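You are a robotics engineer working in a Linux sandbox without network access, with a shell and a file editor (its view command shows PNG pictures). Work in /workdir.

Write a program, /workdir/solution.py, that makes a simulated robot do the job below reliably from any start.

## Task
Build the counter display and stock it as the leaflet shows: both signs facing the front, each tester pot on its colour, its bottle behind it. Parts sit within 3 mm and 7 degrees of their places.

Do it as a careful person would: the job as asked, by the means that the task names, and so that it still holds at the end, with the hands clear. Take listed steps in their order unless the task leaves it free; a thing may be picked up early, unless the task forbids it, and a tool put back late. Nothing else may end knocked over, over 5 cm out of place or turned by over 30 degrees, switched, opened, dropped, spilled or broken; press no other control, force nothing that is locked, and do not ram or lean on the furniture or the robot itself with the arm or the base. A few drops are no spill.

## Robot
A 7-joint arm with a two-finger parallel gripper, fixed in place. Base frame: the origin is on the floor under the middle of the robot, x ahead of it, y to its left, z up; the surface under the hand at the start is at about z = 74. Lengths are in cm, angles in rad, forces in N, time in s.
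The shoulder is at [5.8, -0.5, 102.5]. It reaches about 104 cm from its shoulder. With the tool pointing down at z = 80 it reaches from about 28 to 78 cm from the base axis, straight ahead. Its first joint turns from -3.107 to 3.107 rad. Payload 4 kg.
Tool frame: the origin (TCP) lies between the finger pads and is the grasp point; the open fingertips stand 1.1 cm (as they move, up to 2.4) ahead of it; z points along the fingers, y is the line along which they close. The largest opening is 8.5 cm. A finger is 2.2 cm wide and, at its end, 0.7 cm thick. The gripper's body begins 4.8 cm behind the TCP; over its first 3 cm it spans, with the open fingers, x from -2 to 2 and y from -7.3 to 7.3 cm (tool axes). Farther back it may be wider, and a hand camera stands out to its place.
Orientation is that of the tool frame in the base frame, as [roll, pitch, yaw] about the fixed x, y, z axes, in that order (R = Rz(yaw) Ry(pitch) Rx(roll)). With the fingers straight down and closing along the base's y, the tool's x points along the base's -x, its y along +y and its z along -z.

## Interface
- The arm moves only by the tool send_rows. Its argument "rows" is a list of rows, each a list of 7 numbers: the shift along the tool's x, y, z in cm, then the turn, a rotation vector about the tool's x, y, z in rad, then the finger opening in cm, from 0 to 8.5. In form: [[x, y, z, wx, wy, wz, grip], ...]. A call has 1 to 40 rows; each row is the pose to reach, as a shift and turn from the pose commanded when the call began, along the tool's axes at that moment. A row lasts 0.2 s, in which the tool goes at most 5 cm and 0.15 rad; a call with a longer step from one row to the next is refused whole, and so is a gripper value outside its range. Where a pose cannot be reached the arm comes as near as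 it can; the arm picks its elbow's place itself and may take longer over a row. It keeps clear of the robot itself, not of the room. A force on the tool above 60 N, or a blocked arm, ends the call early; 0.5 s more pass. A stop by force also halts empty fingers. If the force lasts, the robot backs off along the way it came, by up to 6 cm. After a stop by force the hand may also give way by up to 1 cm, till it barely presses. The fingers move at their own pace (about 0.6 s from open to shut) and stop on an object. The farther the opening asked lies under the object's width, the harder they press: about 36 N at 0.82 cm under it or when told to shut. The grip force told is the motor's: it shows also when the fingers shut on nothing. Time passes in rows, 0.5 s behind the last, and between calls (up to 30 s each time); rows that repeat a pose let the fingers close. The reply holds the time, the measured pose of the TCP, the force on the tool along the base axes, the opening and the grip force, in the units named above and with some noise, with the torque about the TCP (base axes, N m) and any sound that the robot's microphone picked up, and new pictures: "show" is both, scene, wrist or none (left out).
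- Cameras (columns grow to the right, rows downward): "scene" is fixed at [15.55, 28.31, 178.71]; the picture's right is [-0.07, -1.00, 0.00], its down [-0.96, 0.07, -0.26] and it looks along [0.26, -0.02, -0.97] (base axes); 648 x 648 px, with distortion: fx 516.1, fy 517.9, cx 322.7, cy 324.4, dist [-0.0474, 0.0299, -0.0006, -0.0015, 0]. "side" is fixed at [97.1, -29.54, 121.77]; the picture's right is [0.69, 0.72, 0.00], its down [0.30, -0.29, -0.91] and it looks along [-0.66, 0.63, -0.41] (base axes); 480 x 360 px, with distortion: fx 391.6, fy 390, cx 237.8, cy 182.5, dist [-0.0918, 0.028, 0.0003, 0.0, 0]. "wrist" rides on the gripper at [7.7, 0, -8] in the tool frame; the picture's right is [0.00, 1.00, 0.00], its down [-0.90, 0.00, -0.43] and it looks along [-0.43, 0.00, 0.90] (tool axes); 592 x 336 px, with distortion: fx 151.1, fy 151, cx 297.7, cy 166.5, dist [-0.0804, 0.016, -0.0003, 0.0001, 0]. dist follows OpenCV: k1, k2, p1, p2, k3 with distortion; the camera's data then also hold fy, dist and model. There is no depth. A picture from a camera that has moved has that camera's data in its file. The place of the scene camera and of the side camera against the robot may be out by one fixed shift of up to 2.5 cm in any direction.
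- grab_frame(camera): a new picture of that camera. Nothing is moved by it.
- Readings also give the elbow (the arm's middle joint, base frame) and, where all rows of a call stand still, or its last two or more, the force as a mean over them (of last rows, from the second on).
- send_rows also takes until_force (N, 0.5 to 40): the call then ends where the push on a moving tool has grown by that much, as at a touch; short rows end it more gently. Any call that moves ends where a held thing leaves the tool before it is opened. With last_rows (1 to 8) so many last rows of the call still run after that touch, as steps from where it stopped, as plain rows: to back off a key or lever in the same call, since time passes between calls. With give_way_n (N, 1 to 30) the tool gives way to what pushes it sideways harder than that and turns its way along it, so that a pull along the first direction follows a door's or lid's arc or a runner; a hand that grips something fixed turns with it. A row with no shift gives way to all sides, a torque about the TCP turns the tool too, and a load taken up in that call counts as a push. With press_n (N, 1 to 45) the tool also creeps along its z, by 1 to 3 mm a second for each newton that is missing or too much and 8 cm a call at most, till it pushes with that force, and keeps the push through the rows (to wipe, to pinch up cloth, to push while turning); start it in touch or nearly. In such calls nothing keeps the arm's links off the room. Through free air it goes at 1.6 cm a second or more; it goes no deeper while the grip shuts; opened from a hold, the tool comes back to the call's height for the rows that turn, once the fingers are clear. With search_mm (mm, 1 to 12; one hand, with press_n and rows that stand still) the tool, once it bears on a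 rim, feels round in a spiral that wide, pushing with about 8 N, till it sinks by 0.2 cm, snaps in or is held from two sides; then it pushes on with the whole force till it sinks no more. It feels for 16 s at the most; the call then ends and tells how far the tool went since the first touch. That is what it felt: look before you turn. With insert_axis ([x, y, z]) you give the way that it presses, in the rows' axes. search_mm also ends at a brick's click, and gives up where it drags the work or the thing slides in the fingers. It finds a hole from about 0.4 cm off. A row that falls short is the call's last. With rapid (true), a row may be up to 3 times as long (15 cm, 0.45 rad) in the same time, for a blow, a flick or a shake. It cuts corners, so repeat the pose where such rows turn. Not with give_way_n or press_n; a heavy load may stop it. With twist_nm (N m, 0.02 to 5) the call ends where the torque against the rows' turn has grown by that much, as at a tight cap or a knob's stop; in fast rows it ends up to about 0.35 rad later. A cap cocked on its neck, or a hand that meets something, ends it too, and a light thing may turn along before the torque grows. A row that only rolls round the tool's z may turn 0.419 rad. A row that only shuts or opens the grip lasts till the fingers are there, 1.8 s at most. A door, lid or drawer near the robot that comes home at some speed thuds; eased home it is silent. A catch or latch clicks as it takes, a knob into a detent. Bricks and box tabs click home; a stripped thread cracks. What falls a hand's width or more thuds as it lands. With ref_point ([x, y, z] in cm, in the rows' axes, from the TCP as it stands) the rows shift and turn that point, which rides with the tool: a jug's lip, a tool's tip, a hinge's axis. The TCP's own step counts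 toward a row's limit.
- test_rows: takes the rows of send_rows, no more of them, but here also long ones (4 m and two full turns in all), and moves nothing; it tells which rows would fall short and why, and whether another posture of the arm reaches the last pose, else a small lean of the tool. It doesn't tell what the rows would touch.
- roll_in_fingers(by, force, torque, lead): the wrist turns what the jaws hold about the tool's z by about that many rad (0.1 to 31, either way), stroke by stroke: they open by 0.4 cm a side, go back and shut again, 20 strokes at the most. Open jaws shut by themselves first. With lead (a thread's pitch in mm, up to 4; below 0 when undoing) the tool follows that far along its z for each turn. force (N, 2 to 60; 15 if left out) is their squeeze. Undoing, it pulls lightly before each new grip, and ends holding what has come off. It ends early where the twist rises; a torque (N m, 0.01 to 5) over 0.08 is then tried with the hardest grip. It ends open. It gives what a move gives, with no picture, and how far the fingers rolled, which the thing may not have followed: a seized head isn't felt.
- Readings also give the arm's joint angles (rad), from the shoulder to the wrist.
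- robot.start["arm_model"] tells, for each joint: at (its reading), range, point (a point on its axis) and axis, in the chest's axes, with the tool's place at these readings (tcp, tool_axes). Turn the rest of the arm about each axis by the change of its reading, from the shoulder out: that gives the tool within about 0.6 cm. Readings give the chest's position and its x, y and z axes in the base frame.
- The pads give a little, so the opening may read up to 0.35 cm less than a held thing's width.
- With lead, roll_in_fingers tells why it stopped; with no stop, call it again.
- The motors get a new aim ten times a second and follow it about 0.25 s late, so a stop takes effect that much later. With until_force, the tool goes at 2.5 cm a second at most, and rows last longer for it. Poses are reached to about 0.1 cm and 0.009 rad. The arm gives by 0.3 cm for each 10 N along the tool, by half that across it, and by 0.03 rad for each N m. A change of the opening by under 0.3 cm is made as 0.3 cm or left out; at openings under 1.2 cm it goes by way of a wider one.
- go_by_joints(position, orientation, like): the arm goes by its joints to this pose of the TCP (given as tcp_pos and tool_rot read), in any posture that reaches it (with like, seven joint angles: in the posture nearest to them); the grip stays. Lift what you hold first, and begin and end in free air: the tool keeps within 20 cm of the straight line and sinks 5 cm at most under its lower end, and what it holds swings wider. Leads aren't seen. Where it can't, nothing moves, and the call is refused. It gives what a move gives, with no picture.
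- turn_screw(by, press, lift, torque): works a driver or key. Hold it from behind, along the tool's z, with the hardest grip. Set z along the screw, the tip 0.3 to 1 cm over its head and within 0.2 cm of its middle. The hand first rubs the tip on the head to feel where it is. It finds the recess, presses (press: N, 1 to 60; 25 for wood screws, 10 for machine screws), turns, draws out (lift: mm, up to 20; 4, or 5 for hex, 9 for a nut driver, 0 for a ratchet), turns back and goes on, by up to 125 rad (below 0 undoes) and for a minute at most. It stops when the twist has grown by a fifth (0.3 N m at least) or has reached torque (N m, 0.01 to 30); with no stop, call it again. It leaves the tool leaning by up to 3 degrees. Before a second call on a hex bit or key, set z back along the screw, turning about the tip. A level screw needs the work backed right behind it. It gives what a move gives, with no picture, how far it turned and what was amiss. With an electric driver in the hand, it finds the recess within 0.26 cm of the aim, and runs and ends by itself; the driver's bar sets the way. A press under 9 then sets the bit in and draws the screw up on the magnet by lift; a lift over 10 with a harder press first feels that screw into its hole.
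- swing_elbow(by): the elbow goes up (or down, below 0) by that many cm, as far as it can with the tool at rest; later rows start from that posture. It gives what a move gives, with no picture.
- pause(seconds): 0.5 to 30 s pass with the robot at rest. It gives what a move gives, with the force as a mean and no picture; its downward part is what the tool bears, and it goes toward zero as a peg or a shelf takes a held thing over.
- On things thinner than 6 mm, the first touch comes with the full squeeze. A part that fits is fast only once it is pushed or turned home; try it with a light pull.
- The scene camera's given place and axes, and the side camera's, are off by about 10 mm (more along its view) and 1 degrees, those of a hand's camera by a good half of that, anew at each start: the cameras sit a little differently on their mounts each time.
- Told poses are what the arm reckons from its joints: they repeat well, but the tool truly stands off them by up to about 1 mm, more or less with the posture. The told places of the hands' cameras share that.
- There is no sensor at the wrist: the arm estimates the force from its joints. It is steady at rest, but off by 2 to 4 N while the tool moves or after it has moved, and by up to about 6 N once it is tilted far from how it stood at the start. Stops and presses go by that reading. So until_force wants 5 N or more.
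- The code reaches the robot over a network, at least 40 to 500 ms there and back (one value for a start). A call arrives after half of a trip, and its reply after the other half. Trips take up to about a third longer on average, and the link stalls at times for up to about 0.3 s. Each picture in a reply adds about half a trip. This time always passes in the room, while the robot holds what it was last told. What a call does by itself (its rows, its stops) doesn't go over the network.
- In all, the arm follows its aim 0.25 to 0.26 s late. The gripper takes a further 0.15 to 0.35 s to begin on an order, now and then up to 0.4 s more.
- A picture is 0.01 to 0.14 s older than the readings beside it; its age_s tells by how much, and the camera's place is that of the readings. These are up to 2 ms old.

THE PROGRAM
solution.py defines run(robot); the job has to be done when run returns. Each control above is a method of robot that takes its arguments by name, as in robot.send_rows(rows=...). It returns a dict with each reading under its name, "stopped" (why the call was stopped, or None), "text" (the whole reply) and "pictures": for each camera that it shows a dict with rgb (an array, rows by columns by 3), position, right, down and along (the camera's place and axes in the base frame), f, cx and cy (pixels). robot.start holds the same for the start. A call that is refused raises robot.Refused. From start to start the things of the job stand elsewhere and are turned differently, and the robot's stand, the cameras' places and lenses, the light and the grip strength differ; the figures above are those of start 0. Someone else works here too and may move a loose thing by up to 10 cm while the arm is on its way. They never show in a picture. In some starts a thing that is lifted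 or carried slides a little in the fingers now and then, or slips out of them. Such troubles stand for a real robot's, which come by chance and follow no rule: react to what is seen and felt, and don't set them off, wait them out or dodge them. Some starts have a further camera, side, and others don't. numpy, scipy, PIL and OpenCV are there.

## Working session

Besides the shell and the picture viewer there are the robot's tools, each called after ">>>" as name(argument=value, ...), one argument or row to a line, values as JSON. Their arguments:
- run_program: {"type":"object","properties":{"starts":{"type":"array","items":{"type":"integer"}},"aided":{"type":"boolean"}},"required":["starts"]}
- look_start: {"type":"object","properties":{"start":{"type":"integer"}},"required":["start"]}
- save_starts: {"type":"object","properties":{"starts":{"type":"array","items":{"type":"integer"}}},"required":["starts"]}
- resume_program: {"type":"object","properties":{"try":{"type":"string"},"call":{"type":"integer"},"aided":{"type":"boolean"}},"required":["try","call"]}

Start 0 reads:
clock: 0.0
tcp_pos: [53.55, 9.25, 100.73]
tool_rot: [3.142, 0.0, -3.142]
ft_force: [0.0, 0.0, 0.0]
wrist_torque: [0.0, 0.0, 0.0]
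width: 8.51
finger_force: 0.1
joint angles: [-0.351, 0.628, -0.969, 1.381, 0.513, 1.396, 2.527]
elbow: [28.49, -9.09, 136.79]
chest position: [-0.01, 0.03, 102.47]
chest axes: [[1.0, -0.0002, 0.0], [0.0002, 1.0, 0.0], [0.0, 0.0, 1.0]]
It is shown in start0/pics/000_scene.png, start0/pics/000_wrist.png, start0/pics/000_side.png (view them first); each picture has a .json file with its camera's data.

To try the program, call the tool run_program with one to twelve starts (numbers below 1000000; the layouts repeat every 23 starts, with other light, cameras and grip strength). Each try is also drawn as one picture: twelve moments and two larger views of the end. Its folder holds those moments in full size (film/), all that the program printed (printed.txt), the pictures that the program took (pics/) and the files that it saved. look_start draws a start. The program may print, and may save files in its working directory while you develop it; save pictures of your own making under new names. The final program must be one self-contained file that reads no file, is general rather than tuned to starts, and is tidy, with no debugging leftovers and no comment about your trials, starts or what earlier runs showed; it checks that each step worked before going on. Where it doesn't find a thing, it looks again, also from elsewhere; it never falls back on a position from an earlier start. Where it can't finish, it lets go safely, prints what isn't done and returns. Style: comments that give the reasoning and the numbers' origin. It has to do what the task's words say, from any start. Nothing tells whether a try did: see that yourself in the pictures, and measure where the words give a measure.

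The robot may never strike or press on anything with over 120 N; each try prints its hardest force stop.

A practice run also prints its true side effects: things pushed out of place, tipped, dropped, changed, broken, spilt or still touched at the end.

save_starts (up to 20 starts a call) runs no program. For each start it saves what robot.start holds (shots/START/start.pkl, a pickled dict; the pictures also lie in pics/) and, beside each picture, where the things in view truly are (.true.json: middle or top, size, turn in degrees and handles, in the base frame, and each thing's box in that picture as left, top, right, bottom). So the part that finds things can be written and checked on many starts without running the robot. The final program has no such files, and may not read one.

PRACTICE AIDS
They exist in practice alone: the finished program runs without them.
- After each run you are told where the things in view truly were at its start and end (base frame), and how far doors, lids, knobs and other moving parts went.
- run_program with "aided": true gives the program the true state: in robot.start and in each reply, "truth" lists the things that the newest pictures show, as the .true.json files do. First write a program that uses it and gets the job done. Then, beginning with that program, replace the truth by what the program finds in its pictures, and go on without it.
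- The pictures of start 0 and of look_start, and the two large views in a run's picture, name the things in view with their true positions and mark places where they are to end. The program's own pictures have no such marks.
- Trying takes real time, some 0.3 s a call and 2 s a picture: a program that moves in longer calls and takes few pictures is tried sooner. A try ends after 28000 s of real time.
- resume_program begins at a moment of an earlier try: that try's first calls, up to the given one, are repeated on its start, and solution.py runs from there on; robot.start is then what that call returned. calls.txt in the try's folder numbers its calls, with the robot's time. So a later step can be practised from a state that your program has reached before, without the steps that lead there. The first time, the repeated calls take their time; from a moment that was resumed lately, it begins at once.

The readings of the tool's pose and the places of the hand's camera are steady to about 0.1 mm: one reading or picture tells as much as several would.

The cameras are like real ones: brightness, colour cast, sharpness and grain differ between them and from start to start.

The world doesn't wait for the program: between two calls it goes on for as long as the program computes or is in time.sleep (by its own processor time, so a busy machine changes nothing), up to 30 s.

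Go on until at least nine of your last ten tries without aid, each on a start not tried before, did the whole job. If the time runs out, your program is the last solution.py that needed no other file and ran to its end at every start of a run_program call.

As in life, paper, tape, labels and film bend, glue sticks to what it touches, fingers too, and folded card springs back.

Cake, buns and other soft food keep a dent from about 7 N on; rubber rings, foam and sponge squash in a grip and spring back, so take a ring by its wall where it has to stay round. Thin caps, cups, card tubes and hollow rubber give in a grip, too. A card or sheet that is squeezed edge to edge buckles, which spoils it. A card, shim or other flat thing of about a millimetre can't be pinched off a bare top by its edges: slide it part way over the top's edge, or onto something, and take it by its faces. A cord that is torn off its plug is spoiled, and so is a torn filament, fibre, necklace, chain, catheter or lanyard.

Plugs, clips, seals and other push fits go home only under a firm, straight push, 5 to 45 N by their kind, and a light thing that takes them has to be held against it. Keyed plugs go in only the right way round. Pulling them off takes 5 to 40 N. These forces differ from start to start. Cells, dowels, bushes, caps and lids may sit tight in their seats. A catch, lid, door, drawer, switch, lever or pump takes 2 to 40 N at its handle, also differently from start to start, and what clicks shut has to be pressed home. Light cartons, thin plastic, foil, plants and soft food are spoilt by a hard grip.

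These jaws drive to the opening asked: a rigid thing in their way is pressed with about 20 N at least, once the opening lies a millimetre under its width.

```bash
cd /workdir; ls -laR . | head -50; cat start0/pics/*.json
```

```text
.:
total 16
drwxr-xr-x  4 agent agent 4096 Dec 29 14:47 .
drwxr-xr-x 22 root  root  4096 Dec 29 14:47 ..
drwxr-xr-x  2 agent agent 4096 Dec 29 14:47 pics
drwxr-xr-x  3 agent agent 4096 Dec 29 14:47 start0

./pics:
total 8
drwxr-xr-x 2 agent agent 4096 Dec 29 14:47 .
drwxr-xr-x 4 agent agent 4096 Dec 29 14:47 ..

./start0:
total 12
drwxr-xr-x 3 agent agent 4096 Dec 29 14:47 .
drwxr-xr-x 4 agent agent 4096 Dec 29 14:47 ..
drwxr-xr-x 2 agent agent 4096 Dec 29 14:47 pics

./start0/pics:
total 1276
drwxr-xr-x 2 agent agent   4096 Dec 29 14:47 .
drwxr-xr-x 3 agent agent   4096 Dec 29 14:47 ..
-rw-r--r-- 1 agent agent    276 Jan  1  1970 000_scene.json
-rw-r--r-- 1 agent agent 632799 Jan  1  1970 000_scene.png
-rw-r--r-- 1 agent agent    267 Jan  1  1970 000_side.json
-rw-r--r-- 1 agent agent 326427 Jan  1  1970 000_side.png
-rw-r--r-- 1 agent agent    272 Jan  1  1970 000_wrist.json
-rw-r--r-- 1 agent agent 321210 Jan  1  1970 000_wrist.png
{"position": [15.55, 28.31, 178.71], "right": [-0.0702, -0.9975, 0.0], "down": [-0.9636, 0.0678, -0.2584], "along": [0.2578, -0.0181, -0.966], "f": 516.1, "cx": 322.7, "cy": 324.4, "fy": 517.9, "dist": [-0.0474, 0.0299, -0.0006, -0.0015, 0], "model": "radial", "age_s": 0.097}{"position": [97.1, -29.54, 121.77], "right": [0.6932, 0.7208, 0.0], "down": [0.2985, -0.2871, -0.9102], "along": [-0.656, 0.631, -0.4141], "f": 391.6, "cx": 237.8, "cy": 182.5, "fy": 390.0, "dist": [-0.0918, 0.028, 0.0003, 0.0, 0], "model": "radial", "age_s": 0.126}{"position": [45.97, 9.17, 108.67], "right": [0.0024, 1.0, -0.0012], "down":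 [0.9031, -0.0016, 0.4295], "along": [0.4295, -0.0021, -0.9031], "f": 151.1, "cx": 297.7, "cy": 166.5, "fy": 151.0, "dist": [-0.0804, 0.016, -0.0003, 0.0001, 0], "model": "radial", "age_s": 0.114}
```

View /workdir/start0/pics/000_scene.png

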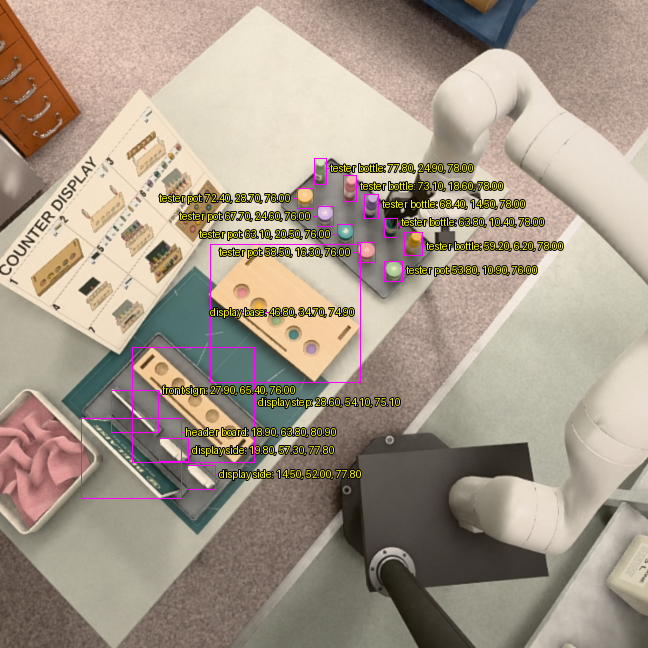

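View /workdir/start0/pics/000_wrist.png

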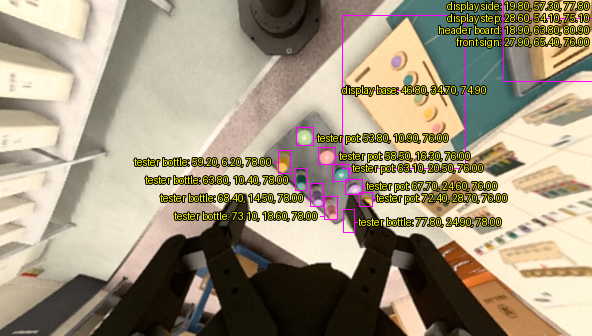

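View /workdir/start0/pics/000_side.png

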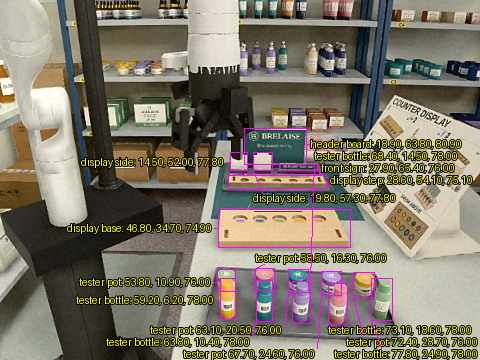

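>>> save_starts(
  starts=[0,1,2,3,4,5,6,7,8,9,10,11,12,13,14,15,16,17,18,19],
)

```text
shots/0: start.pkl, pics/000_scene.true.json, pics/000_wrist.true.json, pics/000_side.true.json
shots/1: start.pkl, pics/000_scene.true.json, pics/000_wrist.true.json, pics/000_side.true.json
shots/2: start.pkl, pics/000_scene.true.json, pics/000_wrist.true.json, pics/000_side.true.json
shots/3: start.pkl, pics/000_scene.true.json, pics/000_wrist.true.json, pics/000_side.true.json
shots/4: start.pkl, pics/000_scene.true.json, pics/000_wrist.true.json, pics/000_side.true.json
shots/5: start.pkl, pics/000_scene.true.json, pics/000_wrist.true.json, pics/000_side.true.json
shots/6: start.pkl, pics/000_scene.true.json, pics/000_wrist.true.json, pics/000_side.true.json
shots/7: start.pkl, pics/000_scene.true.json, pics/000_wrist.true.json, pics/000_side.true.json
shots/8: start.pkl, pics/000_scene.true.json, pics/000_wrist.true.json, pics/000_side.true.json
shots/9: start.pkl, pics/000_scene.true.json, pics/000_wrist.true.json, pics/000_side.true.json
shots/10: start.pkl, pics/000_scene.true.json, pics/000_wrist.true.json, pics/000_side.true.json
shots/11: start.pkl, pics/000_scene.true.json, pics/000_wrist.true.json, pics/000_side.true.json
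shots/12: start.pkl, pics/000_scene.true.json, pics/000_wrist.true.json, pics/000_side.true.json
shots/13: start.pkl, pics/000_scene.true.json, pics/000_wrist.true.json, pics/000_side.true.json
shots/14: start.pkl, pics/000_scene.true.json, pics/000_wrist.true.json, pics/000_side.true.json
shots/15: start.pkl, pics/000_scene.true.json, pics/000_wrist.true.json, pics/000_side.true.json
shots/16: start.pkl, pics/000_scene.true.json, pics/000_wrist.true.json, pics/000_side.true.json
shots/17: start.pkl, pics/000_scene.true.json, pics/000_wrist.true.json, pics/000_side.true.json
shots/18: start.pkl, pics/000_scene.true.json, pics/000_wrist.true.json, pics/000_side.true.json
shots/19: start.pkl, pics/000_scene.true.json, pics/000_wrist.true.json, pics/000_side.true.json
```

```bash
cd /workdir; ls -R shots | head -40; nproc; free -g; python3 -c "import cv2, scipy, numpy; print(cv2.__version__, scipy.__version__, numpy.__version__)"; pip list 2>/dev/null
```

```text
shots:
0
1
10
11
12
13
14
15
16
17
18
19
2
3
4
5
6
7
8
9

shots/0:
pics
start.pkl

shots/0/pics:
000_scene.json
000_scene.png
000_scene.true.json
000_side.json
000_side.png
000_side.true.json
000_wrist.json
000_wrist.png
000_wrist.true.json

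shots/1:
pics
start.pkl
2
               total        used        free      shared  buff/cache   available
Mem:               3           0           3           0           0           3
Swap:              0           0           0
4.12.0 1.16.1 2.3.5
```

>>> save_starts(
  starts=[20,21,22,23,24,25,26,27,28,29,30,31,32,33,34,35,36,37,38,39],
)

```text
shots/20: start.pkl, pics/000_scene.true.json, pics/000_wrist.true.json, pics/000_side.true.json
shots/21: start.pkl, pics/000_scene.true.json, pics/000_wrist.true.json, pics/000_side.true.json
shots/22: start.pkl, pics/000_scene.true.json, pics/000_wrist.true.json, pics/000_side.true.json
shots/23: start.pkl, pics/000_scene.true.json, pics/000_wrist.true.json, pics/000_side.true.json
shots/24: start.pkl, pics/000_scene.true.json, pics/000_wrist.true.json, pics/000_side.true.json
shots/25: start.pkl, pics/000_scene.true.json, pics/000_wrist.true.json, pics/000_side.true.json
shots/26: start.pkl, pics/000_scene.true.json, pics/000_wrist.true.json, pics/000_side.true.json
shots/27: start.pkl, pics/000_scene.true.json, pics/000_wrist.true.json, pics/000_side.true.json
shots/28: start.pkl, pics/000_scene.true.json, pics/000_wrist.true.json, pics/000_side.true.json
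shots/29: start.pkl, pics/000_scene.true.json, pics/000_wrist.true.json, pics/000_side.true.json
shots/30: start.pkl, pics/000_scene.true.json, pics/000_wrist.true.json, pics/000_side.true.json
shots/31: start.pkl, pics/000_scene.true.json, pics/000_wrist.true.json, pics/000_side.true.json
shots/32: start.pkl, pics/000_scene.true.json, pics/000_wrist.true.json, pics/000_side.true.json
shots/33: start.pkl, pics/000_scene.true.json, pics/000_wrist.true.json, pics/000_side.true.json
shots/34: start.pkl, pics/000_scene.true.json, pics/000_wrist.true.json, pics/000_side.true.json
shots/35: start.pkl, pics/000_scene.true.json, pics/000_wrist.true.json, pics/000_side.true.json
shots/36: start.pkl, pics/000_scene.true.json, pics/000_wrist.true.json, pics/000_side.true.json
shots/37: start.pkl, pics/000_scene.true.json, pics/000_wrist.true.json, pics/000_side.true.json
shots/38: start.pkl, pics/000_scene.true.json, pics/000_wrist.true.json, pics/000_side.true.json
shots/39: start.pkl, pics/000_scene.true.json, pics/000_wrist.true.json, pics/000_side.true.json
```

```bash
cd /workdir; cat shots/0/pics/000_scene.true.json; echo; python3 -c "
import pickle
s=pickle.load(open('shots/0/start.pkl','rb'))
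for k,v in s.items():
    if k=='pictures':
        for c,p in v.items(): print(c,{a:(b if a!='rgb' else b.shape) for a,b in p.items()})
    else: print(k,':',v)
"
python3 -c "
import cv2
im=cv2.imread('shots/0/pics/000_scene.png')
cv2.imwrite('/tmp/a.png',cv2.resize(im[70:560,0:490],None,fx=3,fy=3,interpolation=cv2.INTER_CUBIC))
im=cv2.imread('shots/0/pics/000_side.png')
cv2.imwrite('/tmp/b.png',cv2.resize(im[60:360,180:480],None,fx=4.5,fy=4.5,interpolation=cv2.INTER_CUBIC))
"
```

```text
{"time_s": 0.0, "things": [{"name": "display base", "centre": [46.8, 34.7, 74.9], "size": [29.0, 15.0, 1.8], "yaw": -133.0, "tilt": 0, "foot_top_z": [74.0, 75.8], "box": [210, 244, 360, 382]}, {"name": "display side", "centre": [19.8, 57.3, 77.8], "size": [0.8, 5.4, 6.5], "yaw": -45.0, "tilt": 0, "foot_top_z": [74.6, 81.1], "box": [159, 438, 188, 461]}, {"name": "display side", "centre": [14.5, 52.0, 77.8], "size": [0.8, 5.4, 6.5], "yaw": -45.0, "tilt": 0, "foot_top_z": [74.6, 81.1], "box": [187, 465, 215, 489]}, {"name": "display step", "centre": [28.6, 54.1, 75.1], "size": [28.6, 5.6, 1.4], "yaw": 45.0, "tilt": 0, "foot_top_z": [74.4, 75.8], "box": [132, 347, 254, 462]}, {"name": "header board", "centre": [18.9, 63.8, 80.9], "size": [20.0, 0.5, 12.6], "yaw": 45.0, "tilt": 3, "foot_top_z": [74.6, 87.2], "box": [81, 418, 181, 498]}, {"name": "front sign", "centre": [27.9, 65.4, 76.0], "size": [12.0, 0.4, 2.9], "yaw": 45.0, "tilt": 0, "foot_top_z": [74.6, 77.5], "box": [111, 390, 158, 432]}, {"name": "tester pot", "centre": [58.5, 16.3, 76.0], "size": [3.5, 3.5, 3.2], "yaw": -48.0, "tilt": 0, "foot_top_z": [74.4, 77.6], "box": [357, 242, 375, 262]}, {"name": "tester bottle", "centre": [73.1, 18.6, 78.0], "size": [2.6, 2.6, 7.2], "yaw": -48.0, "tilt": 0, "foot_top_z": [74.4, 81.6], "box":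 [343, 175, 356, 201]}, {"name": "tester pot", "centre": [72.4, 28.7, 76.0], "size": [3.5, 3.5, 3.2], "yaw": -48.0, "tilt": 0, "foot_top_z": [74.4, 77.6], "box": [297, 188, 313, 208]}, {"name": "tester bottle", "centre": [59.2, 6.2, 78.0], "size": [2.6, 2.6, 7.2], "yaw": -48.0, "tilt": 0, "foot_top_z": [74.4, 81.6], "box": [404, 232, 422, 255]}, {"name": "tester pot", "centre": [53.8, 10.9, 76.0], "size": [3.5, 3.5, 3.2], "yaw": 131.0, "tilt": 0, "foot_top_z": [74.4, 77.6], "box": [384, 261, 402, 281]}, {"name": "tester bottle", "centre": [77.8, 24.9, 78.0], "size": [2.6, 2.6, 7.2], "yaw": 129.0, "tilt": 0, "foot_top_z": [74.4, 81.6], "box": [314, 158, 326, 184]}, {"name": "tester pot", "centre": [63.1, 20.5, 76.0], "size": [3.5, 3.5, 3.2], "yaw": -48.0, "tilt": 0, "foot_top_z": [74.4, 77.6], "box": [337, 224, 353, 244]}, {"name": "tester bottle", "centre": [63.8, 10.4, 78.0], "size": [2.6, 2.6, 7.2], "yaw": -48.0, "tilt": 0, "foot_top_z": [74.4, 81.6], "box": [384, 218, 397, 237]}, {"name": "tester pot", "centre": [67.7, 24.6, 76.0], "size": [3.5, 3.5, 3.2], "yaw": -48.0, "tilt": 0, "foot_top_z": [74.4, 77.6], "box": [317, 206, 333, 226]}, {"name": "tester bottle", "centre": [68.4, 14.5, 78.0], "size": [2.6, 2.6, 7.2], "yaw": -48.0, "tilt": 0, "foot_top_z": [74.4, 81.6], "box": [364, 194, 378, 218]}]}
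stopped : None
text : clock: 0.0
tcp_pos: [53.55, 9.25, 100.73]
tool_rot: [3.142, 0.0, -3.142]
ft_force: [0.0, 0.0, 0.0]
wrist_torque: [0.0, 0.0, 0.0]
width: 8.51
finger_force: 0.1
joint angles: [-0.351, 0.628, -0.969, 1.381, 0.513, 1.396, 2.527]
elbow: [28.49, -9.09, 136.79]
chest position: [-0.01, 0.03, 102.47]
chest axes: [[1.0, -0.0002, 0.0], [0.0002, 1.0, 0.0], [0.0, 0.0, 1.0]]
clock : 0.0
tcp_pos : [53.55, 9.25, 100.73]
tool_rot : [3.142, 0.0, -3.142]
ft_force : [0.0, 0.0, 0.0]
wrist_torque : [0.0, 0.0, 0.0]
width : 8.51
finger_force : 0.1
joint angles : [-0.351, 0.628, -0.969, 1.381, 0.513, 1.396, 2.527]
elbow : [28.49, -9.09, 136.79]
chest position : [-0.01, 0.03, 102.47]
chest axes : [[1.0, -0.0002, 0.0], [0.0002, 1.0, 0.0], [0.0, 0.0, 1.0]]
scene {'position': array([ 15.55,  28.31, 178.71]), 'right': array([-0.0702, -0.9975,  0.    ]), 'down': array([-0.9636,  0.0678, -0.2584]), 'along': array([ 0.2578, -0.0181, -0.966 ]), 'f': 516.1, 'cx': 322.7, 'cy': 324.4, 'fy': 517.9, 'dist': array([-0.0474,  0.0299, -0.0006, -0.0015,  0.    ]), 'model': 'radial', 'age_s': 0.097, 'rgb': (648, 648, 3)}
wrist {'position': array([ 45.97,   9.17, 108.67]), 'right': array([ 0.0024,  1.    , -0.0012]), 'down': array([ 0.9031, -0.0016,  0.4295]), 'along': array([ 0.4295, -0.0021, -0.9031]), 'f': 151.1, 'cx': 297.7, 'cy': 166.5, 'fy': 151.0, 'dist': array([-0.0804,  0.016 , -0.0003,  0.0001,  0.    ]), 'model': 'radial', 'age_s': 0.114, 'rgb': (336, 592, 3)}
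side {'position': array([ 97.1 , -29.54, 121.77]), 'right': array([0.6932, 0.7208, 0.    ]), 'down': array([ 0.2985, -0.2871, -0.9102]), 'along': array([-0.656 ,  0.631 , -0.4141]), 'f': 391.6, 'cx': 237.8, 'cy': 182.5, 'fy': 390.0, 'dist': array([-0.0918,  0.028 ,  0.0003,  0.    ,  0.    ]), 'model': 'radial', 'age_s': 0.126, 'rgb': (360, 480, 3)}
arm_model : {'at': [-0.35011, 0.62779, -0.96796, 1.38038, 0.51348, 1.39591, 2.52811], 'range': [[-3.05433, 3.05433], [-2.19911, 2.19911], [-3.05433, 3.05433], [0.03491, 2.53073], [-3.05433, 3.05433], [-2.04204, 2.04204], [-3.05433, 3.05433]], 'point': [[6.0, 0.0, -12.84], [5.82, -0.51, 0.0], [17.2, -5.34, 17.03], [28.53, -9.1, 34.36], [45.04, 3.21, 31.05], [53.56, 9.23, 29.21], [53.55, 9.24, 12.46]], 'axis': [[0.0, 0.0, 1.0], [0.343, 0.9393, 0.0], [-0.5517, 0.2015, -0.8094], [-0.4317, 0.7613, 0.4838], [-0.8052, -0.567, 0.1738], [-0.5758, 0.8176, 0.0001], [0.0, -0.0001, 1.0]], 'slides': [False, False, False, False, False, False, False], 'tcp': [53.55, 9.25, -1.74], 'tool_axes': [[-1.0, 0.0, 0.0], [0.0, 1.0, 0.0001], [0.0, 0.0001, -1.0]]}
```

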